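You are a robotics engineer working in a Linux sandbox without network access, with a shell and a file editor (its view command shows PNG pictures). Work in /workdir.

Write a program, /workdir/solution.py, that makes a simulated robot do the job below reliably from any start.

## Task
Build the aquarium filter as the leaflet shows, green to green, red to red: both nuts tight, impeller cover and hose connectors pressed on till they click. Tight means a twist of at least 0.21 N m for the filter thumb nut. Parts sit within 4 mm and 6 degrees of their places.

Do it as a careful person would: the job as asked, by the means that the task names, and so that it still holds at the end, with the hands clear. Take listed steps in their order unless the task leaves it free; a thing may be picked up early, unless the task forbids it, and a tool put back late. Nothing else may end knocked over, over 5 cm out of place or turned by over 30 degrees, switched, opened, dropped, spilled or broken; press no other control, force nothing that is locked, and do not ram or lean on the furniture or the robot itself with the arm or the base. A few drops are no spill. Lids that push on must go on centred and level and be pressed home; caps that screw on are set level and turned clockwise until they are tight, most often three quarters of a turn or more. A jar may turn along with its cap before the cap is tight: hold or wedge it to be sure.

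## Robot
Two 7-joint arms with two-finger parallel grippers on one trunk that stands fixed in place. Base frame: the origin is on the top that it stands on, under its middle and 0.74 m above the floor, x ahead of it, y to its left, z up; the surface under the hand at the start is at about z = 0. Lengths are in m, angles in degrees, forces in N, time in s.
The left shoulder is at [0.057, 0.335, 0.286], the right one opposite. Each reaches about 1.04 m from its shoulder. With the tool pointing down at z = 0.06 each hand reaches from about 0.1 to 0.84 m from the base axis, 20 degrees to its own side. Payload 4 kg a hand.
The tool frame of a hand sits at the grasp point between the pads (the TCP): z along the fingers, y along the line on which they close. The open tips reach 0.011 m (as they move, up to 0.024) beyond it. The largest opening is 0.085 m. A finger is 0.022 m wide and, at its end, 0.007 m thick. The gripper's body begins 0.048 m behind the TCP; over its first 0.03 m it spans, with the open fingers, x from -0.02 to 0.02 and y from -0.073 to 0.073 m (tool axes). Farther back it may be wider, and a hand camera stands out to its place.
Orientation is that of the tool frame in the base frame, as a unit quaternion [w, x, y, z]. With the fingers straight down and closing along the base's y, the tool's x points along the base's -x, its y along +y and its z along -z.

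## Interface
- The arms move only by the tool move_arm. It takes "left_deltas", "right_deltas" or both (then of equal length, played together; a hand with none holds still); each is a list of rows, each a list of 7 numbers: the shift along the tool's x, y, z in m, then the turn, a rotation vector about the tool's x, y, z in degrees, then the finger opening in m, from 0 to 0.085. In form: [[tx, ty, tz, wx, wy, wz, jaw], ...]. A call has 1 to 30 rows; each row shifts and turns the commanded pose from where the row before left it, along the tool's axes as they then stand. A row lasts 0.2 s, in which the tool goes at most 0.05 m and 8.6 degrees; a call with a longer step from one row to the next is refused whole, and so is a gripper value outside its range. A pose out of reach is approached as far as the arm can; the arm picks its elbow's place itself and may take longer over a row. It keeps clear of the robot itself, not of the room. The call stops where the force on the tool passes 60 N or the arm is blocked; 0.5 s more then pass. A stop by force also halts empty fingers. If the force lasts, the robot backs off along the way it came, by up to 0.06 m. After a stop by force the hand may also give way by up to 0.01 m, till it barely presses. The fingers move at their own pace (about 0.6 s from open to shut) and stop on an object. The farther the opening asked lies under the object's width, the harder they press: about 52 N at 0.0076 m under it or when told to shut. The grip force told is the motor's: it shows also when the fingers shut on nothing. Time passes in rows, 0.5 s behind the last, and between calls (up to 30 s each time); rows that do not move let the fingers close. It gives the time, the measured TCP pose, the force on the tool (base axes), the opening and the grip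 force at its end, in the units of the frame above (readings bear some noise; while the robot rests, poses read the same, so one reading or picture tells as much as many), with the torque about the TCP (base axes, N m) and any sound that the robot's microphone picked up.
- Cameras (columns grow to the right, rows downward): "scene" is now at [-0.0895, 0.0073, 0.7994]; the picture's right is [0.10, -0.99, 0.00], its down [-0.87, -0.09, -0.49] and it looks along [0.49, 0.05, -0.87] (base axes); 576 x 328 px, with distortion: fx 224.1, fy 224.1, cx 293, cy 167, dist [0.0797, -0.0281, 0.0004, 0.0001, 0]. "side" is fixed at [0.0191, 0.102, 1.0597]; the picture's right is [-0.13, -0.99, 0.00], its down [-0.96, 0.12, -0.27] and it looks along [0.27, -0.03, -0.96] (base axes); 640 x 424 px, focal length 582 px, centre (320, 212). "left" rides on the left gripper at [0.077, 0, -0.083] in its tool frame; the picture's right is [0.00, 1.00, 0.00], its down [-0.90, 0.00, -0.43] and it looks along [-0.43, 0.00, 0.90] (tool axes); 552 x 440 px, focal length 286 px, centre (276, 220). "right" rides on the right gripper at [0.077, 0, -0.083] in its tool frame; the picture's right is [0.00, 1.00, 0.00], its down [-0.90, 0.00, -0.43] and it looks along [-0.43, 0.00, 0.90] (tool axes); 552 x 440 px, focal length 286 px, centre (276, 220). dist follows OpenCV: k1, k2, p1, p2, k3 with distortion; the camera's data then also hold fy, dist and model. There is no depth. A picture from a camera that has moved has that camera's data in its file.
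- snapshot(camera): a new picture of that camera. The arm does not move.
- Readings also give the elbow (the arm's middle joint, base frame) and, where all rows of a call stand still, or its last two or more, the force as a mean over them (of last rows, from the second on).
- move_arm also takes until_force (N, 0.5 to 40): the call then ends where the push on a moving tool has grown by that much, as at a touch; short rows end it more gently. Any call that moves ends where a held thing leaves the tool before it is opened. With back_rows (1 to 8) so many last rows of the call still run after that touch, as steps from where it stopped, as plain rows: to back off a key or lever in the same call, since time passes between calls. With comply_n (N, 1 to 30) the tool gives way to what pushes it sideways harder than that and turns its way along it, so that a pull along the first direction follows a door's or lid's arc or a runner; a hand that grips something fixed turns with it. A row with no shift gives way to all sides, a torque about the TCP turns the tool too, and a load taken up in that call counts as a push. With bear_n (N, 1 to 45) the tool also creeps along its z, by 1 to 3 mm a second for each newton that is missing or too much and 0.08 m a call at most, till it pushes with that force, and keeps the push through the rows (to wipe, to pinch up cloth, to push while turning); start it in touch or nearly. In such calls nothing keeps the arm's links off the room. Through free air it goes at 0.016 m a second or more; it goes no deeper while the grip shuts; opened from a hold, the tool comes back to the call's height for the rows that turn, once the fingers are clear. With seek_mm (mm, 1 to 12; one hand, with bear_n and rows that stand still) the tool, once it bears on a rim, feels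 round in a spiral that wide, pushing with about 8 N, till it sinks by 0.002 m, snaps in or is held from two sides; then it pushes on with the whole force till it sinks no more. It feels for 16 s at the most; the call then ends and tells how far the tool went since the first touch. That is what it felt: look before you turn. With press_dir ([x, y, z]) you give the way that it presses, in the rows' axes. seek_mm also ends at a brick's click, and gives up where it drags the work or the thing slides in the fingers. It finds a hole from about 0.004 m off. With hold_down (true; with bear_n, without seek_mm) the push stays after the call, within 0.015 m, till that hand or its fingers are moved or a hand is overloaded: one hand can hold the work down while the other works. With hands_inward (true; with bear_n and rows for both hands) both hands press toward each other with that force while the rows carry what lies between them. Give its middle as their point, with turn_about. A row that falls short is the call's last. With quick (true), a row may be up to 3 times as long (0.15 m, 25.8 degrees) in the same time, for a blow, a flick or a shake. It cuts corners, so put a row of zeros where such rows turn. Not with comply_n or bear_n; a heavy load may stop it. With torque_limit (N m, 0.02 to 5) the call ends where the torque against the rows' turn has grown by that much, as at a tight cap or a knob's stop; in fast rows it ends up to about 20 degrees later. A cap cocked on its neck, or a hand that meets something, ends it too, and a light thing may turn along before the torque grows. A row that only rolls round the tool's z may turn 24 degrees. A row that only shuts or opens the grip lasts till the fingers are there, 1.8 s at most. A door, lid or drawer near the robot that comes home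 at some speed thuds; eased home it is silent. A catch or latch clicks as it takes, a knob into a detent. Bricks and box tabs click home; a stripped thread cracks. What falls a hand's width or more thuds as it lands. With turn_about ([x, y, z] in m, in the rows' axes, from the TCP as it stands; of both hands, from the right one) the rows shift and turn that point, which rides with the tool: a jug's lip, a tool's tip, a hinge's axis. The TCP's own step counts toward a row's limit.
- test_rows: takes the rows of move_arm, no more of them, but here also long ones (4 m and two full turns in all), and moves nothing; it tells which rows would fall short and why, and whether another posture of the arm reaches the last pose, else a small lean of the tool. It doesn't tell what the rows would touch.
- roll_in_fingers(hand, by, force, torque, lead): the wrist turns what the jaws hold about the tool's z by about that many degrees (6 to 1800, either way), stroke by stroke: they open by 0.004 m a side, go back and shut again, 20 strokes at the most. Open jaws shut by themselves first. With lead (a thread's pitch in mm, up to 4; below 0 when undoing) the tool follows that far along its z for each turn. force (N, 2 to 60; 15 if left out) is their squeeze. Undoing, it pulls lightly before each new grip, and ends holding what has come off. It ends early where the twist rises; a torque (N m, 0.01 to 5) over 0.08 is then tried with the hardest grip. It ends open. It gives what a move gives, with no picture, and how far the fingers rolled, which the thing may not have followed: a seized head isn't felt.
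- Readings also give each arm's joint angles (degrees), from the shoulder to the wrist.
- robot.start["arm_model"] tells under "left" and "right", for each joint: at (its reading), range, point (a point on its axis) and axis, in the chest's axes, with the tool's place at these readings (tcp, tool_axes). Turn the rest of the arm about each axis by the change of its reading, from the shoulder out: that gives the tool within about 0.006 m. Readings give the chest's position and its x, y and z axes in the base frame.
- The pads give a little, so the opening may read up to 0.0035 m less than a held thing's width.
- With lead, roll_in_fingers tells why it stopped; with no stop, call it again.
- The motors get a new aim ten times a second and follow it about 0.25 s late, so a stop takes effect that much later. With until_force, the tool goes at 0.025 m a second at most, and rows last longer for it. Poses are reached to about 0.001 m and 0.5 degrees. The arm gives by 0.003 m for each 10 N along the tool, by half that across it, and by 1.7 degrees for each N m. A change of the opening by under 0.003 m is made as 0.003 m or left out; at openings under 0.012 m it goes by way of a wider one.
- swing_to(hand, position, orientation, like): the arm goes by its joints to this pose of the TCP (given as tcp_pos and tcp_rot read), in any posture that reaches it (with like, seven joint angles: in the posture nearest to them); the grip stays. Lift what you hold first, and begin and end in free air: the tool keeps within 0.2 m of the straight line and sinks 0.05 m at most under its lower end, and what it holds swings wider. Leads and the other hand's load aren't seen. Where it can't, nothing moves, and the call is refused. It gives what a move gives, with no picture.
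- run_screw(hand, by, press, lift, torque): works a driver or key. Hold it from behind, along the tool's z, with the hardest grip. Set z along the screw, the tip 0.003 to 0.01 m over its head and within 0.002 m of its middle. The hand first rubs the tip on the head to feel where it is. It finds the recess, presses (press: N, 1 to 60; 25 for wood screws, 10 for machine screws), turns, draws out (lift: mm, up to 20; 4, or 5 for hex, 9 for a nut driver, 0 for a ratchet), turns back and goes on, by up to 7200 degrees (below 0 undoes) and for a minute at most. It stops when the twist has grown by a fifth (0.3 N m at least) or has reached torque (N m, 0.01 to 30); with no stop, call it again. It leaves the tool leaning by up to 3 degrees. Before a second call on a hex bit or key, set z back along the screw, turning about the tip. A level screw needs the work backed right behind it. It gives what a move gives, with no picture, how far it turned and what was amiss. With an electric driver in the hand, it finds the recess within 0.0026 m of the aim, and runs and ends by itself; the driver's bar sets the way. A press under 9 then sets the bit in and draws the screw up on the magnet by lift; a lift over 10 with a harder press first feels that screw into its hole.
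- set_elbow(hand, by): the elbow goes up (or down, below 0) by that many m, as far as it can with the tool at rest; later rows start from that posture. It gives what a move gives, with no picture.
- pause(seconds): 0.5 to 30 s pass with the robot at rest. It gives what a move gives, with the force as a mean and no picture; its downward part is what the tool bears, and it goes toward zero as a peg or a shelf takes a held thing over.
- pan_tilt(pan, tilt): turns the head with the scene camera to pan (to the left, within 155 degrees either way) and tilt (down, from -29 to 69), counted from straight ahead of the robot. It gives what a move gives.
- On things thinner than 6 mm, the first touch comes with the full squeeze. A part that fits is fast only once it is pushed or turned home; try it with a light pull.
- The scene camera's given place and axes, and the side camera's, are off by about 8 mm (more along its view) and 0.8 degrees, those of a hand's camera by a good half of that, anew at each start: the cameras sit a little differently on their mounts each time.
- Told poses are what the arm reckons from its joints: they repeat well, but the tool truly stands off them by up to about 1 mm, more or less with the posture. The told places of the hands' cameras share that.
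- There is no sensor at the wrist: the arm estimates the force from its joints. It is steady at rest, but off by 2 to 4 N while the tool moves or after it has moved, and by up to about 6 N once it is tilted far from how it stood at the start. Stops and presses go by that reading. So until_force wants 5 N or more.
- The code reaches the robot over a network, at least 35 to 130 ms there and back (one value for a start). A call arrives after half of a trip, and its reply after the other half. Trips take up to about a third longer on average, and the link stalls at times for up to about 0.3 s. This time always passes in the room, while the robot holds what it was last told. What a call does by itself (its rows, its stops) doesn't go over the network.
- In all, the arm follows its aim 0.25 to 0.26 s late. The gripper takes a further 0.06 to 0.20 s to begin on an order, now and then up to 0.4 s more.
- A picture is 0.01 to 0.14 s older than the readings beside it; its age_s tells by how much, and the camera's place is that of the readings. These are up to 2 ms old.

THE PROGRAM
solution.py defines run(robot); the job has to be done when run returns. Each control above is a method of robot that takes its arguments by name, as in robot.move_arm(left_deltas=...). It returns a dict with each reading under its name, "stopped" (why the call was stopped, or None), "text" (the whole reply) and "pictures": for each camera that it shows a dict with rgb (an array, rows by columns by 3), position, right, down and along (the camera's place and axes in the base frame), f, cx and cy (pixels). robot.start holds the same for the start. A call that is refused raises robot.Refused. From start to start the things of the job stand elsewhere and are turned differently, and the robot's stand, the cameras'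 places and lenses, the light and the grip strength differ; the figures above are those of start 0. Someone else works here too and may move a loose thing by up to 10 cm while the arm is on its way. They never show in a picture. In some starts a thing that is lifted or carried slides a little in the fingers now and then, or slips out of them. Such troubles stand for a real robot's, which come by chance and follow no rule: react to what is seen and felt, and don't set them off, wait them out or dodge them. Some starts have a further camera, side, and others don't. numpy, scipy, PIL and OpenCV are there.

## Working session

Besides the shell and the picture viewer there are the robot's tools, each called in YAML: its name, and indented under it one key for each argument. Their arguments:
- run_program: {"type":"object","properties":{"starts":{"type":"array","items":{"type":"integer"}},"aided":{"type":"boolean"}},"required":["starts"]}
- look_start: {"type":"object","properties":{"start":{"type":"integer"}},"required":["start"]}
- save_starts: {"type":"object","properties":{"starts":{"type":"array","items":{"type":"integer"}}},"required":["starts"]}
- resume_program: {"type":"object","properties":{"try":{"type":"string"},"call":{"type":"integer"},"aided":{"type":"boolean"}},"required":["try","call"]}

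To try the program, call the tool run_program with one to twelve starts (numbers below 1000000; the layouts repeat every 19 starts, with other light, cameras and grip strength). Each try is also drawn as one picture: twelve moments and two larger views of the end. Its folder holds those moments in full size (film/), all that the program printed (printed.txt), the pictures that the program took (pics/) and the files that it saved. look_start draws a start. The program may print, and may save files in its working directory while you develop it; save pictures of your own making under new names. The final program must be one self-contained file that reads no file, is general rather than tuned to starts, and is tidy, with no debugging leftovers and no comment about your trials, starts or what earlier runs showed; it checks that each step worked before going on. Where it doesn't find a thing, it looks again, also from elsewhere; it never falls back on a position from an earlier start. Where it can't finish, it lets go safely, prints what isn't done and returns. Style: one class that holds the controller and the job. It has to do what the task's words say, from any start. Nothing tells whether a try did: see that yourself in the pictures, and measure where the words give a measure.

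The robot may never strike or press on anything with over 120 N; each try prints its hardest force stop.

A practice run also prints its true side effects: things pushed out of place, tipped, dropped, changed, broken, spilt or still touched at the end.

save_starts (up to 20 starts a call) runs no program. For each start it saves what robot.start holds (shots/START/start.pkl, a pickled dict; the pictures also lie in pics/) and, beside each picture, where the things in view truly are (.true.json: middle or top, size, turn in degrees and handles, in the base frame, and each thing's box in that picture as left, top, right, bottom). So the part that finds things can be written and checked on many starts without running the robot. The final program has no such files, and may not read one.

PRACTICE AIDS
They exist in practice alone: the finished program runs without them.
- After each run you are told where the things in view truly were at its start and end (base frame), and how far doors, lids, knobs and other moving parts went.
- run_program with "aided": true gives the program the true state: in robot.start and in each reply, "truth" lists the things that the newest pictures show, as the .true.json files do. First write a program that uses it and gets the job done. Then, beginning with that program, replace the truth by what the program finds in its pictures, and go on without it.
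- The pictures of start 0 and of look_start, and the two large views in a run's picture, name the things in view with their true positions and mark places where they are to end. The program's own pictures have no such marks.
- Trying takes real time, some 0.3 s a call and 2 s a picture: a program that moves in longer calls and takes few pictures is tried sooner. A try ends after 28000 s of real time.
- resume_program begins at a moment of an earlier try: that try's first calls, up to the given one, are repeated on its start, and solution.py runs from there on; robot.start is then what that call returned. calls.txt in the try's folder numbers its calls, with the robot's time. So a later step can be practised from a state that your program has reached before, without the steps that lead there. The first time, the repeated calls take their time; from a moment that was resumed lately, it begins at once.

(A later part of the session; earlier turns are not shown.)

run_program:
  starts: [84,87,89,86,76,80,78,98]
  aided: true

```text
start 84: the program ran to its end; ended at 1627 s after 791 calls; force stops 0; side effects: none; picture: runs/018_start84/film.png
truly, at the start (base frame, m): filter case middle [0.177, -0.155, 0.06], turned -108.0 degrees; filter impeller middle [0.402, 0.121, 0.022], turned 111.0 degrees; filter grid middle [0.238, 0.185, 0.05], turned -86.0 degrees; filter grid middle [0.242, 0.14, 0.05], turned -86.0 degrees; black filter foam middle [0.115, 0.051, 0.045], turned -23.0 degrees; blue filter foam middle [0.399, -0.051, 0.045], turned 6.0 degrees; carbon cartridge middle [0.412, 0.194, 0.045], turned -78.0 degrees; filter lid middle [0.382, -0.266, 0.028], turned -79.0 degrees; impeller cover middle [0.14, -0.344, 0.017], turned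 90.0 degrees; filter thumb nut middle [0.21, -0.33, 0.009], turned -49.0 degrees; filter thumb nut middle [0.264, -0.363, 0.009], turned -25.0 degrees; green hose connector middle [0.166, -0.449, 0.011], turned -124.0 degrees; red hose connector middle [0.292, -0.422, 0.011], turned -4.0 degrees; aquarium filter leaflet middle [0.579, -0.073, 0.133], turned -91.0 degrees
truly, at the end (base frame, m): filter case middle [0.212, -0.135, 0.06], turned -108.0 degrees; filter impeller middle [0.189, -0.203, 0.054], turned 72.0 degrees; filter grid middle [0.229, -0.086, 0.051], turned -108.0 degrees; filter grid middle [0.211, -0.137, 0.051], turned -108.0 degrees; black filter foam middle [0.236, -0.061, 0.051], turned 71.0 degrees; blue filter foam middle [0.22, -0.112, 0.051], turned 72.0 degrees; carbon cartridge middle [0.204, -0.159, 0.051], turned -108.0 degrees; filter lid middle [0.212, -0.136, 0.098], turned -108.0 degrees; impeller cover middle [0.189, -0.202, 0.077], turned -19.0 degrees; filter thumb nut middle [0.2, -0.297, 0.013], turned 126.0 degrees; filter thumb nut middle [0.177, -0.24, 0.114], turned -2.0 degrees; green hose connector middle [0.166, -0.449, 0.011], turned -124.0 degrees; red hose connector middle [0.292, -0.422, 0.011], turned -4.0 degrees
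Stopped: no hand can take the nut. Not fitted: nut, red connector, green connector.
10 setbacks

start 87: the program ran to its end; ended at 1277 s after 720 calls; force stops 0; side effects: none; picture: runs/018_start87/film.png
truly, at the start (base frame, m): filter case middle [0.226, -0.045, 0.06], turned -93.0 degrees; filter impeller middle [0.076, -0.027, 0.022], turned -5.0 degrees; filter grid middle [0.18, 0.242, 0.05], turned -102.0 degrees; filter grid middle [0.17, 0.198, 0.05], turned -102.0 degrees; black filter foam middle [0.463, 0.295, 0.045], turned 113.0 degrees; blue filter foam middle [0.321, 0.191, 0.045], turned 37.0 degrees; carbon cartridge middle [0.089, -0.107, 0.045], turned -15.0 degrees; filter lid middle [0.367, -0.109, 0.028], turned 102.0 degrees; impeller cover middle [0.234, -0.346, 0.017], turned 178.0 degrees; filter thumb nut middle [0.109, -0.184, 0.009], turned 89.0 degrees; filter thumb nut middle [0.204, -0.251, 0.009], turned -95.0 degrees; red hose connector middle [0.022, -0.208, 0.011], turned -93.0 degrees; aquarium filter leaflet middle [0.576, -0.054, 0.133], turned -87.0 degrees
truly, at the end (base frame, m): filter case middle [0.227, -0.045, 0.06], turned -93.0 degrees; filter impeller middle [0.222, -0.115, 0.054], turned -33.0 degrees; filter grid middle [0.23, 0.007, 0.051], turned -93.0 degrees; filter grid middle [0.226, -0.046, 0.051], turned -93.0 degrees; black filter foam middle [0.231, 0.033, 0.051], turned 87.0 degrees; blue filter foam middle [0.228, -0.018, 0.051], turned 86.0 degrees; carbon cartridge middle [0.224, -0.069, 0.051], turned -93.0 degrees; filter lid middle [0.227, -0.044, 0.098], turned -93.0 degrees; impeller cover middle [0.223, -0.115, 0.077], turned -125.0 degrees; filter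 thumb nut middle [0.221, -0.155, 0.114], turned 95.0 degrees; filter thumb nut middle [0.233, 0.065, 0.114], turned -25.0 degrees; green hose connector middle [0.139, -0.398, 0.011], turned -29.0 degrees; red hose connector middle [0.098, -0.2, 0.011], turned 159.0 degrees; aquarium filter leaflet middle [0.576, -0.054, 0.133], turned -87.0 degrees
Stopped: the left hand finds no way. Not fitted: red connector, green connector.
9 setbacks

start 89: the program ran to its end; ended at 916 s after 1286 calls; force stops 0; side effects: none; picture: runs/018_start89/film.png
truly, at the start (base frame, m): filter case middle [0.285, -0.25, 0.06], turned -90.0 degrees; filter impeller middle [0.467, -0.103, 0.022], turned -131.0 degrees; filter grid middle [0.287, 0.025, 0.05], turned -95.0 degrees; filter grid middle [0.283, -0.02, 0.05], turned -95.0 degrees; black filter foam middle [0.406, -0.006, 0.045], turned -121.0 degrees; blue filter foam middle [0.139, 0.068, 0.045], turned 48.0 degrees; carbon cartridge middle [0.383, -0.13, 0.045], turned -154.0 degrees; filter lid middle [0.429, -0.356, 0.028], turned -81.0 degrees; impeller cover middle [0.16, -0.414, 0.017], turned -103.0 degrees; filter thumb nut middle [0.16, -0.577, 0.009], turned 98.0 degrees; filter thumb nut middle [0.345, -0.661, 0.009], turned 82.0 degrees; green hose connector middle [0.177, -0.321, 0.011], turned -31.0 degrees; red hose connector middle [0.15, -0.252, 0.011], turned 120.0 degrees; aquarium filter leaflet middle [0.625, -0.241, 0.133], turned -95.0 degrees; drip stand middle [0.282, -0.024, 0.013], turned -95.0 degrees; fountain crown middle [0.385, 0.168, 0.01], turned -90.0 degrees
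truly, at the end (base frame, m): filter case middle [0.285, -0.25, 0.06], turned -90.0 degrees; filter impeller middle [0.467, -0.103, 0.022], turned -131.0 degrees; filter grid middle [0.287, 0.025, 0.05], turned -95.0 degrees; filter grid middle [0.283, -0.02, 0.05], turned -95.0 degrees; black filter foam middle [0.406, -0.006, 0.045], turned -121.0 degrees; blue filter foam middle [0.139, 0.068, 0.045], turned 48.0 degrees; carbon cartridge middle [0.383, -0.13, 0.045], turned -154.0 degrees; filter lid middle [0.429, -0.356, 0.028], turned -81.0 degrees; impeller cover middle [0.16, -0.414, 0.017], turned -103.0 degrees; filter thumb nut middle [0.16, -0.577, 0.009], turned 98.0 degrees; filter thumb nut middle [0.345, -0.661, 0.009], turned 82.0 degrees; green hose connector middle [0.177, -0.321, 0.011], turned -31.0 degrees; red hose connector middle [0.15, -0.252, 0.011], turned 120.0 degrees; drip stand middle [0.282, -0.024, 0.013], turned -95.0 degrees
Stopped: the left hand finds no way. Not fitted: impeller, cover, grid, grid, carbon cartridge, blue foam, black foam, lid, nut, nut, red connector, green connector.
9 setbacks

start 86: the program ran to its end; ended at 1341 s after 592 calls; force stops 0; side effects: none; picture: runs/018_start86/film.png
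truly, at the start (base frame, m): filter case middle [0.229, -0.088, 0.06], turned -92.0 degrees; filter impeller middle [0.454, 0.067, 0.022], turned 98.0 degrees; filter grid middle [0.179, 0.181, 0.05], turned -109.0 degrees; filter grid middle [0.165, 0.139, 0.05], turned -109.0 degrees; black filter foam middle [0.408, 0.207, 0.045], turned -96.0 degrees; blue filter foam middle [0.304, 0.166, 0.045], turned -98.0 degrees; carbon cartridge middle [0.331, 0.314, 0.045], turned 95.0 degrees; filter lid middle [0.391, -0.147, 0.028], turned -101.0 degrees; impeller cover middle [0.369, 0.045, 0.017], turned 28.0 degrees; filter thumb nut middle [0.153, -0.251, 0.009], turned -132.0 degrees; filter thumb nut middle [0.076, -0.194, 0.009], turned 113.0 degrees; green hose connector middle [0.313, -0.35, 0.011], turned 148.0 degrees; red hose connector middle [0.264, -0.294, 0.011], turned -2.0 degrees; aquarium filter leaflet middle [0.587, -0.072, 0.133], turned -91.0 degrees; mailer leaflet middle [0.811, -0.12, 0.133], turned 90.0 degrees
truly, at the end (base frame, m): filter case middle [0.23, -0.088, 0.06], turned -92.0 degrees; filter impeller middle [0.228, -0.158, 0.054], turned -152.0 degrees; filter grid middle [0.231, -0.035, 0.051], turned -92.0 degrees; filter grid middle [0.23, -0.088, 0.051], turned -92.0 degrees; black filter foam middle [0.233, -0.009, 0.051], turned -92.0 degrees; blue filter foam middle [0.231, -0.063, 0.051], turned -92.0 degrees; carbon cartridge middle [0.229, -0.111, 0.051], turned -92.0 degrees; filter lid middle [0.23, -0.087, 0.098], turned -92.0 degrees; impeller cover middle [0.227, -0.158, 0.077], turned 0.0 degrees; filter thumb nut middle [0.233, 0.022, 0.114], turned 127.0 degrees; filter thumb nut middle [0.226, -0.198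, 0.114], turned 33.0 degrees; green hose connector middle [0.232, -0.028, 0.131], turned -154.0 degrees; red hose connector middle [0.229, -0.144, 0.131], turned 0.0 degrees; drip stand middle [0.163, 0.135, 0.013], turned -109.0 degrees; fountain motor base middle [0.27, 0.72, 0.051], turned -90.0 degrees; aquarium filter leaflet middle [0.587, -0.072, 0.133], turned -91.0 degrees
1 setbacks

start 76: the program ran to its end; ended at 703 s after 290 calls; force stops 0; side effects: none; picture: runs/018_start76/film.png
truly, at the start (base frame, m): filter case middle [0.309, 0.07, 0.06], turned -89.0 degrees; filter impeller middle [0.166, 0.185, 0.022], turned 175.0 degrees; filter grid middle [0.282, 0.359, 0.05], turned -102.0 degrees; filter grid middle [0.273, 0.315, 0.05], turned -102.0 degrees; black filter foam middle [0.45, 0.264, 0.045], turned -62.0 degrees; blue filter foam middle [0.441, 0.169, 0.045], turned -152.0 degrees; carbon cartridge middle [0.456, 0.374, 0.045], turned 159.0 degrees; filter lid middle [0.44, -0.038, 0.028], turned 100.0 degrees; impeller cover middle [0.247, -0.113, 0.017], turned -145.0 degrees; filter thumb nut middle [0.228, -0.203, 0.009], turned 85.0 degrees; filter thumb nut middle [0.262, -0.269, 0.009], turned -164.0 degrees; green hose connector middle [0.367, -0.205, 0.011], turned -158.0 degrees; red hose connector middle [0.211, -0.326, 0.011], turned -21.0 degrees; aquarium filter leaflet middle [0.623, 0.018, 0.133], turned -91.0 degrees; drip stand middle [0.272, 0.311, 0.013], turned -102.0 degrees; fountain crown middle [0.385, 0.468, 0.01], turned -90.0 degrees
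truly, at the end (base frame, m): filter case middle [0.309, 0.07, 0.06], turned -89.0 degrees; filter impeller middle [0.311, 0.0, 0.054], turned -149.0 degrees; filter grid middle [0.282, 0.359, 0.05], turned -102.0 degrees; filter grid middle [0.273, 0.315, 0.05], turned -102.0 degrees; black filter foam middle [0.45, 0.264, 0.045], turned -62.0 degrees; blue filter foam middle [0.441, 0.169, 0.045], turned -152.0 degrees; carbon cartridge middle [0.456, 0.374, 0.045], turned 159.0 degrees; filter lid middle [0.44, -0.038, 0.028], turned 100.0 degrees; impeller cover middle [0.092, -0.211, 0.022], turned -31.0 degrees; filter thumb nut middle [0.228, -0.203, 0.009], turned 85.0 degrees; filter thumb nut middle [0.262, -0.269, 0.009], turned -164.0 degrees; green hose connector middle [0.367, -0.205, 0.011], turned -158.0 degrees; red hose connector middle [0.211, -0.326, 0.011], turned -21.0 degrees; fountain motor base middle [0.32, 0.82, 0.051], turned -90.0 degrees; large fountain tier middle [0.29, 0.65, 0.017], turned -90.0 degrees
Stopped: stopped in row 4 (right hand): the force on the tool changed by as much as was asked; the commanded pose now lies on the row's line, as far along as the tool got. Not fitted: cover, grid, grid, carbon cartridge, blue foam, black foam, lid, nut, nut, red connector, green connector.
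9 setbacks

start 80: the program ran to its end; ended at 960 s after 351 calls; force stops 0; side effects: none; picture: runs/018_start80/film.png
truly, at the start (base frame, m): filter case middle [0.272, -0.103, 0.06], turned -91.0 degrees; filter impeller middle [0.298, 0.055, 0.012], turned 10.0 degrees; filter grid middle [0.248, 0.185, 0.05], turned -55.0 degrees; filter grid middle [0.273, 0.148, 0.05], turned -55.0 degrees; black filter foam middle [0.408, 0.116, 0.045], turned -159.0 degrees; blue filter foam middle [0.488, 0.031, 0.045], turned -165.0 degrees; carbon cartridge middle [0.396, 0.006, 0.045], turned 74.0 degrees; filter lid middle [0.444, -0.19, 0.028], turned -90.0 degrees; impeller cover middle [0.117, -0.234, 0.017], turned 139.0 degrees; filter thumb nut middle [0.337, -0.395, 0.009], turned -172.0 degrees; filter thumb nut middle [0.22, -0.336, 0.009], turned -156.0 degrees; green hose connector middle [0.422, -0.411, 0.012], turned -35.0 degrees; red hose connector middle [0.275, -0.464, 0.011], turned -24.0 degrees; aquarium filter leaflet middle [0.639, -0.115, 0.133], turned -91.0 degrees; drip stand middle [0.276, 0.144, 0.013], turned -55.0 degrees; mailer leaflet middle [0.861, -0.17, 0.133], turned 90.0 degrees
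truly, at the end (base frame, m): filter case middle [0.272, -0.103, 0.06], turned -91.0 degrees; filter impeller middle [0.13, -0.051, 0.012], turned 52.0 degrees; filter grid middle [0.248, 0.185, 0.05], turned -55.0 degrees; filter grid middle [0.275, 0.145, 0.05], turned -55.0 degrees; black filter foam middle [0.408, 0.116, 0.045], turned -159.0 degrees; blue filter foam middle [0.488, 0.031, 0.045], turned -165.0 degrees; carbon cartridge middle [0.396, 0.006, 0.045], turned 74.0 degrees; filter lid middle [0.444, -0.19, 0.028], turned -90.0 degrees; impeller cover middle [0.117, -0.234, 0.017], turned 139.0 degrees; filter thumb nut middle [0.337, -0.395, 0.009], turned -172.0 degrees; filter thumb nut middle [0.22, -0.336, 0.009], turned -156.0 degrees; green hose connector middle [0.422, -0.411, 0.012], turned -35.0 degrees; red hose connector middle [0.275, -0.464, 0.011], turned -24.0 degrees; drip stand middle [0.276, 0.144, 0.013], turned -55.0 degrees; fountain motor base middle [0.32, 0.67, 0.051], turned -90.0 degrees
Stopped: stopped in row 4 (right hand): the force on the tool changed by as much as was asked; the commanded pose now lies on the row's line, as far along as the tool got. Not fitted: impeller, cover, grid, grid, carbon cartridge, blue foam, black foam, lid, nut, nut, red connector, green connector.
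9 setbacks

start 78: the program ran to its end; ended at 1428 s after 609 calls; force stops 0; side effects: none; picture: runs/018_start78/film.png
truly, at the start (base frame, m): filter case middle [0.059, -0.687, 0.06], turned 64.0 degrees; filter impeller middle [0.227, -0.084, 0.022], turned 83.0 degrees; filter grid middle [0.112, -0.142, 0.05], turned -78.0 degrees; filter grid middle [0.122, -0.186, 0.05], turned -78.0 degrees; black filter foam middle [0.329, -0.08, 0.045], turned -89.0 degrees; blue filter foam middle [0.505, -0.119, 0.045], turned 104.0 degrees; carbon cartridge middle [0.37, -0.295, 0.045], turned 76.0 degrees; filter lid middle [0.397, -0.518, 0.028], turned -94.0 degrees; impeller cover middle [0.176, -0.503, 0.017], turned 56.0 degrees; filter thumb nut middle [0.307, -0.602, 0.009], turned 50.0 degrees; filter thumb nut middle [0.247, -0.677, 0.009], turned -49.0 degrees; green hose connector middle [0.186, -0.413, 0.011], turned 161.0 degrees; red hose connector middle [0.433, -0.691, 0.011], turned -32.0 degrees; fountain crown middle [0.335, 0.018, 0.01], turned -90.0 degrees; aquarium filter leaflet middle [0.575, -0.4, 0.133], turned -91.0 degrees; small fountain tier middle [0.355, 0.11, 0.017], turned -90.0 degrees
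truly, at the end (base frame, m): filter case middle [0.059, -0.687, 0.06], turned 63.0 degrees; filter impeller middle [0.091, -0.624, 0.054], turned -58.0 degrees; filter grid middle [0.059, -0.686, 0.051], turned 63.0 degrees; filter grid middle [0.035, -0.733, 0.051], turned 63.0 degrees; black filter foam middle [0.023, -0.758, 0.051], turned 63.0 degrees; blue filter foam middle [0.047, -0.708, 0.051], turned -117.0 degrees; filter lid middle [0.059, -0.687, 0.098], turned 63.0 degrees; impeller cover middle [0.091, -0.625, 0.077], turned -22.0 degrees; filter thumb nut middle [0.11, -0.589, 0.114], turned 63.0 degrees; filter thumb nut middle [0.008, -0.785, 0.114], turned -42.0 degrees; green hose connector middle [0.032, -0.74, 0.131], turned -55.0 degrees; red hose connector middle [0.085, -0.637, 0.131], turned 174.0 degrees
0 setbacks

start 98: the program ran to its end; ended at 1193 s after 1192 calls; force stops 0; side effects: none; picture: runs/018_start98/film.png
truly, at the start (base frame, m): filter case middle [0.221, 0.061, 0.06], turned -26.0 degrees; filter impeller middle [0.485, 0.313, 0.022], turned 89.0 degrees; filter grid middle [0.221, 0.334, 0.05], turned -84.0 degrees; filter grid middle [0.226, 0.289, 0.05], turned -84.0 degrees; black filter foam middle [0.38, 0.303, 0.045], turned -95.0 degrees; blue filter foam middle [0.358, 0.196, 0.045], turned -100.0 degrees; carbon cartridge middle [0.477, 0.144, 0.045], turned 28.0 degrees; filter lid middle [0.453, -0.074, 0.028], turned -84.0 degrees; impeller cover middle [0.19, -0.099, 0.017], turned 43.0 degrees; filter thumb nut middle [0.267, -0.111, 0.009], turned 93.0 degrees; filter thumb nut middle [0.318, -0.092, 0.009], turned -2.0 degrees; green hose connector middle [0.157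, -0.223, 0.011], turned 59.0 degrees; red hose connector middle [0.355, -0.318, 0.011], turned -43.0 degrees; aquarium filter leaflet middle [0.641, 0.057, 0.133], turned -91.0 degrees; drip stand middle [0.227, 0.285, 0.013], turned -84.0 degrees; fountain crown middle [0.385, 0.468, 0.01], turned -90.0 degrees
truly, at the end (base frame, m): filter case middle [0.221, 0.062, 0.06], turned -27.0 degrees; filter impeller middle [0.284, 0.03, 0.054], turned 34.0 degrees; filter grid middle [0.174, 0.086, 0.051], turned -27.0 degrees; filter grid middle [0.221, 0.061, 0.051], turned -27.0 degrees; black filter foam middle [0.158, 0.092, 0.105], turned -27.0 degrees; blue filter foam middle [0.197, 0.074, 0.051], turned -27.0 degrees; carbon cartridge middle [0.242, 0.052, 0.051], turned 154.0 degrees; filter lid middle [0.453, -0.074, 0.028], turned -84.0 degrees; impeller cover middle [0.283, 0.03, 0.077], turned 50.0 degrees; filter thumb nut middle [0.267, -0.111, 0.009], turned 93.0 degrees; filter thumb nut middle [0.318, -0.092, 0.009], turned -2.0 degrees; green hose connector middle [0.157, -0.223, 0.011], turned 59.0 degrees; red hose connector middle [0.355, -0.318, 0.011], turned -43.0 degrees; fountain motor base middle [0.32, 0.82, 0.051], turned -90.0 degrees; large fountain tier middle [0.29, 0.65, 0.017], turned -90.0 degrees
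Stopped: no hand can take the black foam. Not fitted: black foam, lid, nut, nut, red connector, green connector.
9 setbacks
```

```bash
cd /workdir; for s in 84 87 89; do echo "#### $s"; grep -nE "^(=====|SETBACK|pick|set down|vault|convey False|stock|   TRUTH)" runs/018_start$s/log.txt | cut -c1-170 | awk 'NR<=75'; done
```

```text
#### 84
3:===== survey #2
62:stock 35s case [177.3 -154.9 0.0 yaw -108.1 tilt 0.1]; lid [382.8 -266.2 0.0 yaw -78.7 tilt 0.0]; carbon cartridge [411.7 194.1 0.0 yaw 102.1 tilt 0.0]; blue foam [399
63:===== make_room #58
64:pick case left lean 0 fits False cost 1.3 cpu 40
79:   TRUTH #71 filter case now [0.212, -0.135, 0.06] -108.0 0 was [0.177, -0.155, 0.06]
87:===== clear_round_case #76
88:===== impeller #76
89:pick impeller left lean 0 fits True cost 1.4 cpu 44
132:   TRUTH #105 filter impeller now [0.189, -0.202, 0.054] 72.0 0 was [0.402, 0.121, 0.022]
140:===== cover #109
141:pick cover right lean 55 fits False cost 3.6 cpu 50
160:set down [280.0 -290.0 0.0 yaw -90.0 tilt 0.0]
170:   TRUTH #132 impeller cover now [0.28, -0.289, 0.017] -5.0 0 was [0.14, -0.344, 0.017]
174:pick cover left lean 0 fits True cost 2.4 cpu 50
220:   TRUTH #169 impeller cover now [0.19, -0.202, 0.077] -19.0 0 was [0.28, -0.289, 0.017]
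225:===== grid #172
226:pick grid left lean 15 fits True cost 2.9 cpu 53
269:   TRUTH #201 filter grid now [0.211, -0.136, 0.051] -108.0 0 was [0.242, 0.14, 0.05]
277:===== grid #205
278:pick grid right lean 0 fits True cost 1.7 cpu 56
318:   TRUTH #233 filter grid now [0.229, -0.085, 0.051] -108.0 0 was [0.211, -0.136, 0.051]
326:===== carbon cartridge #237
327:pick carbon cartridge left lean 0 fits True cost 1.7 cpu 60
367:   TRUTH #265 carbon cartridge now [0.204, -0.159, 0.051] -108.0 0 was [0.412, 0.194, 0.045]
375:===== blue foam #269
376:pick blue foam left lean 0 fits True cost 1.4 cpu 64
415:   TRUTH #296 blue filter foam now [0.22, -0.111, 0.051] 72.0 0 was [0.399, -0.051, 0.045]
423:===== black foam #300
424:pick black foam left lean 15 fits True cost 3.2 cpu 68
463:   TRUTH #327 black filter foam now [0.236, -0.061, 0.051] 72.0 0 was [0.115, 0.051, 0.045]
471:===== lid #331
472:pick lid left lean 15 fits True cost 3.3 cpu 71
492:SETBACK #347 stopped in row 6 (left hand): the held thing left the tool; the commanded pose is now the measured one
494:   TRUTH #349 filter lid now [0.364, -0.247, 0.028] -80.0 0 was [0.382, -0.266, 0.028]
509:stock 6s lid [364.6 -245.7 0.0 yaw -80.0 tilt 0.0];
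510:pick lid left lean 0 fits True cost 2.0 cpu 79
548:   TRUTH #388 filter lid now [0.212, -0.135, 0.098] -108.0 0 was [0.364, -0.247, 0.028]
556:===== nut #392
557:pick nut left lean 20 fits False cost 1.3 cpu 84
575:set down [340.0 -260.0 0.0 yaw 120.0 tilt 0.0]
585:   TRUTH #414 filter thumb nut now [0.341, -0.262, 0.009] -25.0 0 was [0.264, -0.363, 0.009]
589:pick nut left lean 0 fits True cost 1.4 cpu 84
631:   TRUTH #446 filter thumb nut now [0.177, -0.24, 0.114] -2.0 0 was [0.341, -0.262, 0.009]
635:===== nut #448
636:pick nut left lean 0 fits True cost 2.9 cpu 87
656:SETBACK #464 stopped in row 9 (left hand): the held thing left the tool; the commanded pose is now the measured one
658:   TRUTH #466 filter thumb nut now [0.2, -0.297, 0.013] 126.0 90 was [0.177, -0.24, 0.114]
673:stock 1s nut [490.2 -266.6 0.0 yaw 0.0 tilt 0.0];
674:SETBACK #479 no hand can take the nut
679:vault False 
697:stock 0s
698:SETBACK #499 no hand can take the nut
703:vault False 
720:convey False cpu 0.1
721:vault False 
732:convey False cpu 0.1
752:vault False 
765:convey False cpu 0.1
766:vault False 
775:convey False cpu 0.1
776:vault False 
787:convey False cpu 0.1
788:vault False 
797:convey False cpu 0.1
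824:stock 0s
825:SETBACK #612 no hand can take the nut
833:vault False 
839:convey False cpu 0.1
840:vault False 
851:convey False cpu 0.1
860:vault False 
867:convey False cpu 0.1
882:vault False 
889:convey False cpu 0.1
890:vault False 
#### 87
3:===== survey #2
62:stock 35s case [225.1 -45.3 0.0 yaw -92.7 tilt 0.1]; lid [367.6 -109.3 0.0 yaw 101.7 tilt 0.0]; carbon cartridge [88.2 -107.6 0.0 yaw 164.7 tilt 0.0]; blue foam [321.2
63:===== make_room #58
64:===== clear_round_case #58
65:===== impeller #58
67:pick impeller right lean 45 fits False cost 18.3 cpu 43
85:set down [370.0 -350.0 0.0 yaw -60.0 tilt 0.0]
95:   TRUTH #81 filter impeller now [0.371, -0.348, 0.022] -120.0 0 was [0.076, -0.027, 0.022]
99:pick impeller right lean 0 fits True cost 2.1 cpu 45
138:   TRUTH #110 filter impeller now [0.222, -0.116, 0.054] -33.0 0 was [0.371, -0.348, 0.022]
146:===== cover #114
147:pick cover right lean 45 fits False cost 1.0 cpu 49
165:set down [310.0 -350.0 0.0 yaw 180.0 tilt 0.0]
175:   TRUTH #136 impeller cover now [0.31, -0.35, 0.017] 178.0 0 was [0.234, -0.346, 0.017]
179:pick cover right lean 0 fits True cost 3.2 cpu 50
220:   TRUTH #168 impeller cover now [0.223, -0.116, 0.077] -125.0 0 was [0.31, -0.35, 0.017]
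224:===== grid #170
225:pick grid right lean 0 fits True cost 1.2 cpu 52
268:   TRUTH #199 filter grid now [0.225, -0.046, 0.051] -93.0 0 was [0.17, 0.198, 0.05]
276:===== grid #203
277:pick grid right lean 0 fits True cost 1.3 cpu 55
318:   TRUTH #231 filter grid now [0.228, 0.007, 0.051] -93.0 0 was [0.225, -0.046, 0.051]
326:===== carbon cartridge #235
327:pick carbon cartridge left lean 15 fits True cost 2.8 cpu 59
367:   TRUTH #263 carbon cartridge now [0.223, -0.07, 0.051] -92.0 0 was [0.089, -0.107, 0.045]
375:===== blue foam #267
376:pick blue foam right lean 0 fits True cost 1.7 cpu 63
416:   TRUTH #295 blue filter foam now [0.225, -0.019, 0.051] 88.0 0 was [0.321, 0.191, 0.045]
424:===== black foam #299
425:pick black foam left lean 0 fits True cost 1.7 cpu 67
465:   TRUTH #327 black filter foam now [0.228, 0.032, 0.051] 87.0 0 was [0.463, 0.295, 0.045]
473:===== lid #331
474:pick lid left lean 0 fits True cost 1.4 cpu 71
517:   TRUTH #360 filter lid now [0.226, -0.045, 0.098] -93.0 0 was [0.367, -0.109, 0.028]
525:===== nut #364
526:pick nut left lean 0 fits True cost 1.7 cpu 77
568:   TRUTH #394 filter thumb nut now [0.221, -0.155, 0.114] 96.0 0 was [0.204, -0.251, 0.009]
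572:===== nut #396
573:pick nut left lean 0 fits True cost 1.2 cpu 79
615:   TRUTH #426 filter thumb nut now [0.233, 0.065, 0.114] -25.0 0 was [0.221, -0.155, 0.114]
619:===== red connector #428
620:pick red connector left lean 15 fits False cost 2.9 cpu 82
626:vault False 
646:set down [199.6 -301.8 15.8 yaw 101.7 tilt 101.0]
648:convey False cpu 0.1
654:vault False LOADED
655:vault False LOADED
657:convey False cpu 0.1
658:SETBACK #455 the left hand finds no way
660:set down [229.6 -301.8 15.8 yaw 101.7 tilt 101.0]
662:convey False cpu 0.1
663:vault False LOADED
664:vault False LOADED
666:convey False cpu 0.1
667:SETBACK #458 the left hand finds no way
669:set down [259.6 -301.8 15.8 yaw 101.7 tilt 101.0]
671:convey False cpu 0.1
672:vault False LOADED
673:vault False LOADED
675:convey False cpu 0.1
676:SETBACK #461 the left hand finds no way
678:set down [329.9 -302.5 20.2 yaw 76.3 tilt 101.3]
679:convey False cpu 0.1
680:vault False LOADED
681:vault False LOADED
683:convey False cpu 0.1
684:SETBACK #463 the left hand finds no way
686:set down [329.9 -362.5 20.2 yaw 76.3 tilt 101.3]
688:convey False cpu 0.1
689:vault False LOADED
690:vault False LOADED
692:convey False cpu 0.1
693:SETBACK #466 the left hand finds no way
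695:set down [299.9 -422.5 20.2 yaw 76.3 tilt 101.3]
696:convey False cpu 0.1
#### 89
3:===== survey #2
62:stock 36s case [286.8 -250.5 0.0 yaw -90.0 tilt 0.0]; lid [427.6 -356.1 0.0 yaw -80.4 tilt 0.0]; carbon cartridge [382.1 -130.0 0.0 yaw 25.9 tilt 0.0]; blue foam [138.
63:===== make_room #58
64:===== clear_round_case #58
65:pick green connector left lean 0 fits False cost 6.6 cpu 46
74:vault False 
91:convey False cpu 0.1
128:vault False 
143:convey False cpu 0.1
144:SETBACK #132 the left hand finds no way
149:vault False 
164:convey False cpu 0.1
166:vault False 
181:convey False cpu 0.1
183:vault False 
195:convey False cpu 0.1
197:vault False 
212:convey False cpu 0.1
217:vault False 
223:convey False cpu 0.1
224:vault False 
228:vault False 
239:convey False cpu 0.1
240:vault False 
261:vault False 
288:convey False cpu 0.2
339:vault False 
350:convey False cpu 0.1
374:stock 1s
375:pick green connector left lean 0 fits False cost 7.1 cpu 55
381:vault False 
394:convey False cpu 0.1
418:vault False 
433:convey False cpu 0.1
434:SETBACK #396 the left hand finds no way
451:stock 1s
452:pick green connector left lean 0 fits False cost 7.1 cpu 63
458:vault False 
471:convey False cpu 0.1
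495:vault False 
510:convey False cpu 0.1
511:SETBACK #466 the left hand finds no way
517:vault False 
530:convey False cpu 0.1
533:vault False 
548:convey False cpu 0.1
551:vault False 
564:convey False cpu 0.1
567:vault False 
582:convey False cpu 0.1
613:stock 1s
614:pick green connector left lean 0 fits False cost 7.1 cpu 72
620:vault False 
633:convey False cpu 0.1
657:vault False 
672:convey False cpu 0.1
673:SETBACK #613 the left hand finds no way
679:vault False 
692:convey False cpu 0.1
695:vault False 
710:convey False cpu 0.1
715:vault False 
726:convey False cpu 0.1
727:vault False 
740:convey False cpu 0.1
761:vault False 
782:convey False cpu 0.2
835:vault False 
847:convey False cpu 0.1
848:vault False 
865:convey False cpu 0.1
866:vault False 
878:convey False cpu 0.1
886:stock 1s
887:pick green connector left lean 0 fits False cost 7.1 cpu 82
```

```bash
cd /workdir && sed -n 620,660p runs/018_start87/log.txt | cut -c1-330; echo; sed -n 65,96p runs/018_start89/log.txt | cut -c1-330
```

```text
pick red connector left lean 15 fits False cost 2.9 cpu 82
   #429 t1082 move_arm l {'rows': 1, 'sum': [-0.0, 0.0, -5.8, 0.0, 0.0, 0.0], 'jaw': 66.0} -> [231.9, 65.1, 199.2] F [0.2, -0.4, -0.2] M [0.05, 0.04, -0.17] gap 66.3 0N   
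   #430 t1083 move_arm l {'rows': 2, 'sum': [-0.3, 0.2, -40.0, 0.0, 0.0, 0.0], 'jaw': 66.0} -> [231.5, 64.7, 240.5] F [0.6, 0.6, -0.8] M [-0.08, 0.18, -0.02] gap 66.3 0N   
   #431 t1084 move_arm l {'rows': 2, 'sum': [-0.3, 0.2, -40.0, 0.0, 0.0, 0.0], 'jaw': 66.0} -> [232.2, 64.7, 280.1] F [0.3, 0.6, -0.5] M [-0.02, 0.22, -0.09] gap 66.3 0N   
   #432 t1085 move_arm l {'rows': 2, 'sum': [-0.3, 0.2, -40.0, 0.0, 0.0, 0.0], 'jaw': 66.0} -> [232.4, 65.4, 320.5] F [0.6, 0.7, 0.8] M [-0.19, 0.06, -0.18] gap 66.3 0N   
   #433 t1086 move_arm l {'rows': 2, 'sum': [-0.3, 0.2, -40.0, 0.0, 0.0, 0.0], 'jaw': 66.0} -> [232.4, 65.0, 360.1] F [0.0, 1.3, -0.8] M [-0.12, 0.07, -0.13] gap 66.3 0N   
vault False 
   #434 test l 28 every row is in reach
   #435 t1093 move_arm l {'rows': 30, 'sum': [291.2, 236.8, 110.4, 0.1, -26.8, 24.5], 'jaw': 66.0} -> [-160.3, 122.1, 199.7] F [-0.3, 1.7, 0.5] M [-0.34, 0.21, 0.11] gap 66.3 0N   
   #436 t1098 move_arm l {'rows': 20, 'sum': [-137.3, -334.5, 54.7, 6.0, -21.1, 15.2], 'jaw': 66.0} -> [12.3, -207.5, 200.7] F [0.4, 0.7, 0.0] M [-0.27, 0.15, 0.12] gap 66.3 0N   
convey True cpu 0.1
   #437 t1102 move_arm l {'until_force': 12, 'rows': 3, 'sum': [70.5, -17.1, 70.5, -0.0, -0.0, 0.0], 'jaw': 66.0} -> [11.7, -207.6, 99.3] F [0.2, 0.7, 1.4] M [-0.24, 0.25, 0.22] gap 66.3 0N   
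   #438 t1103 pause l {'seconds': 0.5} -> [11.6, -207.9, 99.8] F [0.1, 0.8, 1.6] M [-0.25, 0.27, 0.23] gap 66.3 0N   
   #439 snap left
track red connector score 0.59 fill 0.93 n 101 (0.43 1.28 1.02 | -1.00 -1.28 0.04) [22.7 -183.6 15.3 yaw -163.6 tilt 101.3] ERR -0.3 0.8 -0.4 tilt 101/101 
   #440 t1106 move_arm l {'until_force': 12, 'rows': 2, 'sum': [33.0, -9.4, 31.0, -1.0, -0.0, 1.3], 'jaw': 66.0} -> [10.1, -209.1, 53.2] F [0.6, 1.8, 0.5] M [-0.34, 0.14, 0.24] gap 66.3 0N   
   #441 t1107 pause l {'seconds': 0.5} -> [10.2, -209.1, 53.4] F [1.0, 1.9, 0.6] M [-0.35, 0.19, 0.25] gap 66.3 0N   
   #442 snap left
track red connector score 0.54 fill 0.91 n 107 (-0.42 -0.88 0.12 | -0.39 -0.33 0.02) [23.7 -183.8 15.4 yaw -163.0 tilt 101.8] ERR 0.6 0.7 -0.5 tilt 102/101 
   #443 t1108 move_arm l {'rows': 1, 'sum': [1.5, -0.8, 2.8, -0.2, -0.0, 0.5], 'jaw': 66.0} -> [11.2, -209.7, 50.1] F [0.3, 1.4, 1.3] M [-0.29, 0.25, 0.21] gap 66.3 0N   
   #444 t1110 move_arm l {'until_force': 8, 'rows': 6, 'sum': [15.2, -4.5, 15.2, 0.0, 0.0, 0.0], 'jaw': 66.0} -> [11.6, -210.2, 28.2] F [0.9, 0.4, 1.4] M [-0.26, 0.19, 0.37] gap 66.3 0N   
   #445 t1110 move_arm l {'rows': 1, 'sum': [0.0, 0.0, 0.0, 0.0, 0.0, 0.0], 'jaw': 44.0} -> [11.2, -210.2, 28.3] F [0.2, 1.5, 1.0] M [-0.33, 0.06, 0.2] gap 48.0 19N   
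   #446 t1112 move_arm l {'rows': 3, 'sum': [-20.8, 6.1, -20.8, 0.0, 0.0, 0.0], 'jaw': 44.0} -> [10.3, -210.0, 58.7] F [0.7, 0.7, 0.1] M [-0.17, 0.14, 0.09] gap 48.0 19N   
   #447 t1113 pause l {'seconds': 0.5} -> [10.8, -209.8, 58.2] F [0.8, 0.8, -0.1] M [-0.19, 0.11, 0.08] gap 48.0 19N   
   #448 snap left
load red connector score 0.49 fill 0.91 n 112 tries 2 change (1.81 0.33 -2.12 | 0.10 -0.36 -0.55) ERR -1.9 -0.5 0.3 tilt 101/101
set down [199.6 -301.8 15.8 yaw 101.7 tilt 101.0]
   #449 test l 22 left hand would fall short: row 9, 10, 11, 12, 13, 14, 15, 16, 17, 18, 19, 20, 21, 22 (row 9: the arm would meet the robot's body; short by 0.014 m and 7.0 degr
convey False cpu 0.1
   #450 t1115 move_arm l {'rows': 5, 'sum': [-98.6, 29.1, -98.6, 0.0, 0.0, 0.0], 'jaw': 44.0} -> [11.6, -210.0, 200.3] F [-0.4, 0.6, -0.7] M [-0.26, -0.08, 0.2] gap 48.0 19N   
   #451 t1116 move_arm l {'rows': 2, 'sum': [-27.7, 8.2, -27.7, 0.0, 0.0, 0.0], 'jaw': 44.0} -> [11.3, -210.1, 240.6] F [-0.2, 1.2, -0.4] M [-0.27, -0.12, 0.02] gap 48.0 19N   
   #452 t1117 move_arm l {'rows': 2, 'sum': [-27.7, 8.2, -27.7, 0.0, 0.0, 0.0], 'jaw': 44.0} -> [11.1, -209.1, 280.4] F [0.1, 0.4, -0.4] M [-0.18, -0.17, 0.03] gap 48.0 19N   
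   #453 t1118 move_arm l {'rows': 2, 'sum': [-27.7, 8.2, -27.7, 0.0, 0.0, 0.0], 'jaw': 44.0} -> [11.5, -209.2, 320.2] F [-0.4, 1.2, -0.7] M [-0.29, 0.0, -0.14] gap 48.0 19N   
   #454 t1119 move_arm l {'rows': 2, 'sum': [-27.7, 8.2, -27.7, 0.0, 0.0, 0.0], 'jaw': 44.0} -> [11.7, -209.0, 360.7] F [0.0, 0.1, 0.6] M [-0.23, 0.09, 0.03] gap 48.0 18N   
vault False LOADED
vault False LOADED
   #455 test l 21 left hand would fall short: row 19, 20, 21 (row 19: the arm would meet the robot's body; short by 0.023 m and 0.0 degrees; another posture of the arm reaches th
convey False cpu 0.1
SETBACK #455 the left hand finds no way
   #456 t1121 pause l {'seconds': 1.0} -> [11.3, -208.9, 360.2] F [-0.3, 0.1, 0.5] M [-0.24, 0.04, 0.02] gap 48.0 19N   
set down [229.6 -301.8 15.8 yaw 101.7 tilt 101.0]

pick green connector left lean 0 fits False cost 6.6 cpu 46
   #59 swing_to left {'position': [0.174, -0.318, 0.2]} REFUSED it found no way there; nothing moved
   #60 swing_to left {'position': [0.174, -0.318, 0.2]} REFUSED it found no way there; nothing moved
   #61 swing_to left {'position': [0.174, -0.318, 0.2]} REFUSED it found no way there; nothing moved
   #62 swing_to left {'position': [0.174, -0.318, 0.2]} REFUSED it found no way there; nothing moved
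   #63 swing_to left {'position': [0.174, -0.318, 0.24]} REFUSED it found no way there; nothing moved
   #64 swing_to left {'position': [0.174, -0.318, 0.24]} REFUSED it found no way there; nothing moved
   #65 swing_to left {'position': [0.174, -0.318, 0.24]} REFUSED it found no way there; nothing moved
   #66 swing_to left {'position': [0.174, -0.318, 0.24]} REFUSED it found no way there; nothing moved
vault False 
   #67 test l 25 left hand would fall short: row 24 (row 24: the arm would meet the other arm; short by 0.008 m and 3.0 degrees; another posture of the arm reaches the last pose
   #68 test l 28 left hand would fall short: row 18, 19, 20, 21, 22, 23, 24, 25, 26, 27, 28 (row 18: joint 6, 7 at its end (1 is at the shoulder); short by 0.007 m and 3.0 degre
   #69 test l 25 left hand would fall short: row 24, 25 (row 24: the arm would meet the other arm; short by 0.016 m and 6.0 degrees; another posture of the arm reaches the last 
   #70 test l 28 left hand would fall short: row 18, 19, 20, 21, 22, 23, 24, 25, 26, 27, 28 (row 18: joint 6, 7 at its end (1 is at the shoulder); short by 0.009 m and 4.0 degre
   #71 test l 25 left hand would fall short: row 24 (row 24: the arm would meet the other arm; short by 0.012 m and 2.0 degrees; another posture of the arm reaches the last pose
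   #72 test l 28 left hand would fall short: row 16, 17, 18, 19, 20, 21, 22, 23, 24, 25, 26, 27, 28 (row 16: joint 6, 7 at its end (1 is at the shoulder); short by 0.003 m and 1
   #73 test l 25 left hand would fall short: row 24, 25 (row 24: the arm would meet the other arm; short by 0.01 m and 3.0 degrees; another posture of the arm reaches the last p
   #74 test l 28 left hand would fall short: row 16, 17, 18, 19, 20, 21, 22, 23, 24, 25, 26, 27, 28 (row 16: joint 6, 7 at its end (1 is at the shoulder); short by 0.003 m and 1
   #75 test l 28 left hand would fall short: row 27, 28 (row 27: the arm would meet the other arm; short by 0.01 m and 2.0 degrees; another posture of the arm reaches the last p
   #76 test l 28 left hand would fall short: row 14, 15, 16, 17, 18, 19, 20, 21, 22, 23, 24, 25, 26, 27, 28 (row 14: joint 6, 7 at its end (1 is at the shoulder); short by 0.015
   #77 test l 28 left hand would fall short: row 27, 28 (row 27: the arm would meet the other arm; short by 0.01 m and 2.0 degrees; another posture of the arm reaches the last p
   #78 test l 28 left hand would fall short: row 14, 15, 16, 17, 18, 19, 20, 21, 22, 23, 24, 25, 26, 27, 28 (row 14: joint 6, 7 at its end (1 is at the shoulder); short by 0.015
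   #79 test l 28 left hand would fall short: row 9, 10, 11, 12, 13, 14, 15, 16, 17, 18, 19, 20, 21, 27, 28 (row 9: joint 6 at its end (1 is at the shoulder); short by 0.01 m and
   #80 test l 28 left hand would fall short: row 9, 10, 11, 12, 13, 14, 15, 16, 17, 18, 19, 20, 21, 27, 28 (row 9: joint 6 at its end (1 is at the shoulder); short by 0.01 m and
   #81 test l 28 left hand would fall short: row 9, 10, 11, 12, 13, 14, 15, 16, 17, 18, 19, 20, 21, 22, 23, 24, 25, 26, 27, 28 (row 9: joint 6, 7 at its end (1 is at the shoulde
   #82 test l 28 left hand would fall short: row 9, 10, 11, 12, 13, 14, 15, 16, 17, 18, 19, 20, 21, 22, 23, 24, 25, 26, 27, 28 (row 9: joint 6, 7 at its end (1 is at the shoulde
convey False cpu 0.1
   #83 swing_to left {'position': [0.174, -0.318, 0.2]} REFUSED it found no way there; nothing moved
   #84 t175 swing_to l {'position': [0.283, -0.112, 0.36]} -> [283.0, -111.8, 359.3] F [0.1, -0.3, -0.1] M [0.08, -0.03, -0.21] gap 85.2 0N   
   #85 swing_to left {'position': [0.174, -0.318, 0.2]} REFUSED it found no way there; nothing moved
   #86 t178 swing_to l {'position': [0.246, -0.225, 0.29]} -> [245.8, -225.4, 290.2] F [-0.9, -0.1, -1.3] M [0.0, -0.09, 0.09] gap 85.2 0N   
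   #87 swing_to left {'position': [0.174, -0.318, 0.2]} REFUSED it found no way there; nothing moved
```

```bash
cd /workdir && for s in 76 80 98 86; do echo "#### $s"; grep -nE "^(SETBACK|pick|set down|stock|   TRUTH)" runs/018_start$s/log.txt | cut -c1-150 | tail -n 24; done
```

```text
#### 76
173:SETBACK #136 the cover is not where it was
189:stock 6s cover [247.1 -111.5 32.7 yaw -60.0 tilt 179.6];
190:pick cover right lean 135 fits False cost 3.9 cpu 62
200:SETBACK #158 the cover is not where it was
216:stock 7s cover [247.2 -111.4 32.5 yaw 150.0 tilt 179.4];
217:pick cover right lean 120 fits False cost 4.0 cpu 71
234:set down [160.0 -3.5 22.0 yaw -1.6 tilt 90.0]
244:   TRUTH #194 impeller cover now [0.16, -0.008, 0.022] -180.0 90 was [0.247, -0.113, 0.017]
248:pick cover left lean 55 fits False cost 2.0 cpu 72
267:set down [160.0 -80.0 0.0 yaw -150.0 tilt 0.0]
277:SETBACK #218 stopped in row 4 (left hand): the force on the tool changed by as much as was asked; the commanded pose now lies on the row's line, a
279:set down [100.0 -140.0 0.0 yaw 0.0 tilt 0.0]
289:SETBACK #226 stopped in row 4 (left hand): the force on the tool changed by as much as was asked; the commanded pose now lies on the row's line, a
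291:set down [130.0 100.0 0.0 yaw -60.0 tilt 0.0]
300:SETBACK #233 stopped in row 4 (left hand): the force on the tool changed by as much as was asked; the commanded pose now lies on the row's line, a
302:set down [121.7 174.2 22.0 yaw 79.2 tilt 89.9]
314:   TRUTH #244 impeller cover now [0.123, 0.172, 0.022] -150.0 90 was [0.16, -0.008, 0.022]
318:pick cover right lean 55 fits False cost 1.9 cpu 75
337:set down [130.0 40.0 0.0 yaw -60.0 tilt 0.0]
347:SETBACK #268 stopped in row 4 (right hand): the force on the tool changed by as much as was asked; the commanded pose now lies on the row's line, 
349:set down [100.0 -80.0 0.0 yaw 30.0 tilt 0.0]
358:SETBACK #275 stopped in row 4 (right hand): the force on the tool changed by as much as was asked; the commanded pose now lies on the row's line, 
360:set down [91.6 -214.2 22.4 yaw 65.6 tilt 91.0]
373:   TRUTH #287 impeller cover now [0.092, -0.211, 0.022] -31.0 90 was [0.123, 0.172, 0.022]
#### 80
207:stock 1s impeller [284.8 71.7 10.3 yaw 142.5 tilt 76.8];
208:pick impeller left lean 90 fits False cost 9.6 cpu 58
219:SETBACK #183 the impeller is not where it was
235:stock 1s impeller [285.1 72.1 10.5 yaw 159.9 tilt 77.2];
236:pick impeller right lean 105 fits False cost 12.3 cpu 61
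249:SETBACK #208 the fingers met something over the impeller
265:stock 1s impeller [284.7 71.5 10.6 yaw 167.7 tilt 76.6];
266:pick impeller right lean 105 fits False cost 18.5 cpu 64
278:SETBACK #232 the fingers met something over the impeller
294:stock 1s impeller [286.0 71.7 9.5 yaw -165.0 tilt 77.3];
295:pick impeller right lean 20 fits False cost 3.1 cpu 74
309:set down [119.6 122.7 12.7 yaw 45.6 tilt 77.0]
319:   TRUTH #267 filter impeller now [0.1, 0.132, 0.012] -137.0 76 was [0.298, 0.055, 0.012]
336:stock 0s impeller [117.0 120.4 12.7 yaw 38.0 tilt 78.5];
337:pick impeller right lean 0 fits False cost 1.2 cpu 77
349:   TRUTH #292 filter impeller now [0.105, 0.124, 0.012] -159.0 76 was [0.1, 0.132, 0.012]
352:set down [148.5 59.7 15.5 yaw 48.3 tilt 80.7]
359:   TRUTH #299 filter impeller now [0.139, 0.059, 0.012] -159.0 76 was [0.105, 0.124, 0.012]
376:stock 4s impeller [149.4 41.3 7.3 yaw 114.4 tilt 76.4];
377:pick impeller right lean 55 fits False cost 1.5 cpu 82
394:set down [100.0 -110.0 0.0 yaw -0.0 tilt 0.0]
403:SETBACK #333 stopped in row 4 (right hand): the force on the tool changed by as much as was asked; the commanded pose now lies on the row's line, 
405:set down [111.1 -41.2 10.1 yaw 109.1 tilt 75.6]
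421:   TRUTH #348 filter impeller now [0.13, -0.051, 0.012] 52.0 76 was [0.139, 0.059, 0.012]
#### 98
254:   TRUTH #184 filter grid now [0.175, 0.085, 0.051] -26.0 0 was [0.221, 0.06, 0.051]
263:pick carbon cartridge right lean 15 fits True cost 2.2 cpu 53
302:   TRUTH #215 carbon cartridge now [0.242, 0.051, 0.051] 154.0 0 was [0.477, 0.144, 0.045]
311:pick blue foam right lean 0 fits True cost 1.2 cpu 57
355:   TRUTH #249 blue filter foam now [0.197, 0.074, 0.051] -27.0 0 was [0.358, 0.196, 0.045]
364:pick black foam right lean 15 fits True cost 2.5 cpu 61
415:   TRUTH #287 black filter foam now [0.158, 0.092, 0.105] -26.0 26 was [0.38, 0.303, 0.045]
423:SETBACK #291 the black foam is not in its place
439:stock 2s black foam [568.3 47.8 38.9 yaw 3.3 tilt 93.1];
440:SETBACK #306 no hand can take the black foam
456:stock 0s
457:SETBACK #321 no hand can take the black foam
473:stock 0s
474:SETBACK #336 no hand can take the black foam
495:stock 0s
496:SETBACK #354 no hand can take the black foam
697:stock 0s
698:SETBACK #534 no hand can take the black foam
768:stock 0s
769:SETBACK #591 no hand can take the black foam
1024:stock 0s
1025:SETBACK #826 no hand can take the black foam
1412:stock 0s
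1413:SETBACK #1191 no hand can take the black foam
#### 86
349:   TRUTH #245 blue filter foam now [0.23, -0.064, 0.051] -92.0 0 was [0.304, 0.166, 0.045]
358:pick black foam left lean 0 fits True cost 1.7 cpu 60
402:   TRUTH #279 black filter foam now [0.232, -0.009, 0.051] -91.0 0 was [0.408, 0.207, 0.045]
411:pick lid left lean 0 fits True cost 1.2 cpu 64
450:   TRUTH #310 filter lid now [0.23, -0.087, 0.098] -91.0 0 was [0.391, -0.147, 0.028]
459:pick nut left lean 0 fits True cost 2.6 cpu 69
501:   TRUTH #344 filter thumb nut now [0.226, -0.198, 0.115] 33.0 0 was [0.076, -0.194, 0.009]
506:pick nut left lean 0 fits True cost 5.7 cpu 71
548:   TRUTH #376 filter thumb nut now [0.233, 0.022, 0.114] 127.0 0 was [0.226, -0.198, 0.115]
553:pick red connector right lean 60 fits False cost 1.9 cpu 75
572:set down [280.0 -470.0 0.0 yaw -90.0 tilt 0.0]
585:   TRUTH #404 red hose connector now [0.28, -0.469, 0.024] -89.0 0 was [0.264, -0.294, 0.011]
589:pick red connector right lean 0 fits True cost 3.1 cpu 76
632:   TRUTH #438 red hose connector now [0.229, -0.144, 0.131] 0.0 4 was [0.28, -0.469, 0.024]
637:pick green connector left lean 60 fits False cost 5.0 cpu 80
655:set down [340.0 -350.0 0.0 yaw 90.0 tilt 0.0]
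667:SETBACK #464 stopped in row 2 (left hand): the held thing left the tool; the commanded pose is now the measured one
669:   TRUTH #466 green hose connector now [0.344, -0.436, 0.011] 18.0 101 was [0.313, -0.35, 0.011]
685:stock 3s green connector [342.4 -459.0 15.8 yaw -93.0 tilt 100.9];
686:pick green connector left lean 60 fits False cost 2.0 cpu 84
704:set down [340.0 -470.0 0.0 yaw 90.0 tilt 0.0]
760:   TRUTH #546 green hose connector now [0.34, -0.471, 0.024] 117.0 0 was [0.344, -0.436, 0.011]
765:pick green connector right lean 0 fits True cost 2.6 cpu 86
816:   TRUTH #588 green hose connector now [0.232, -0.028, 0.131] -154.0 3 was [0.34, -0.471, 0.024]
```

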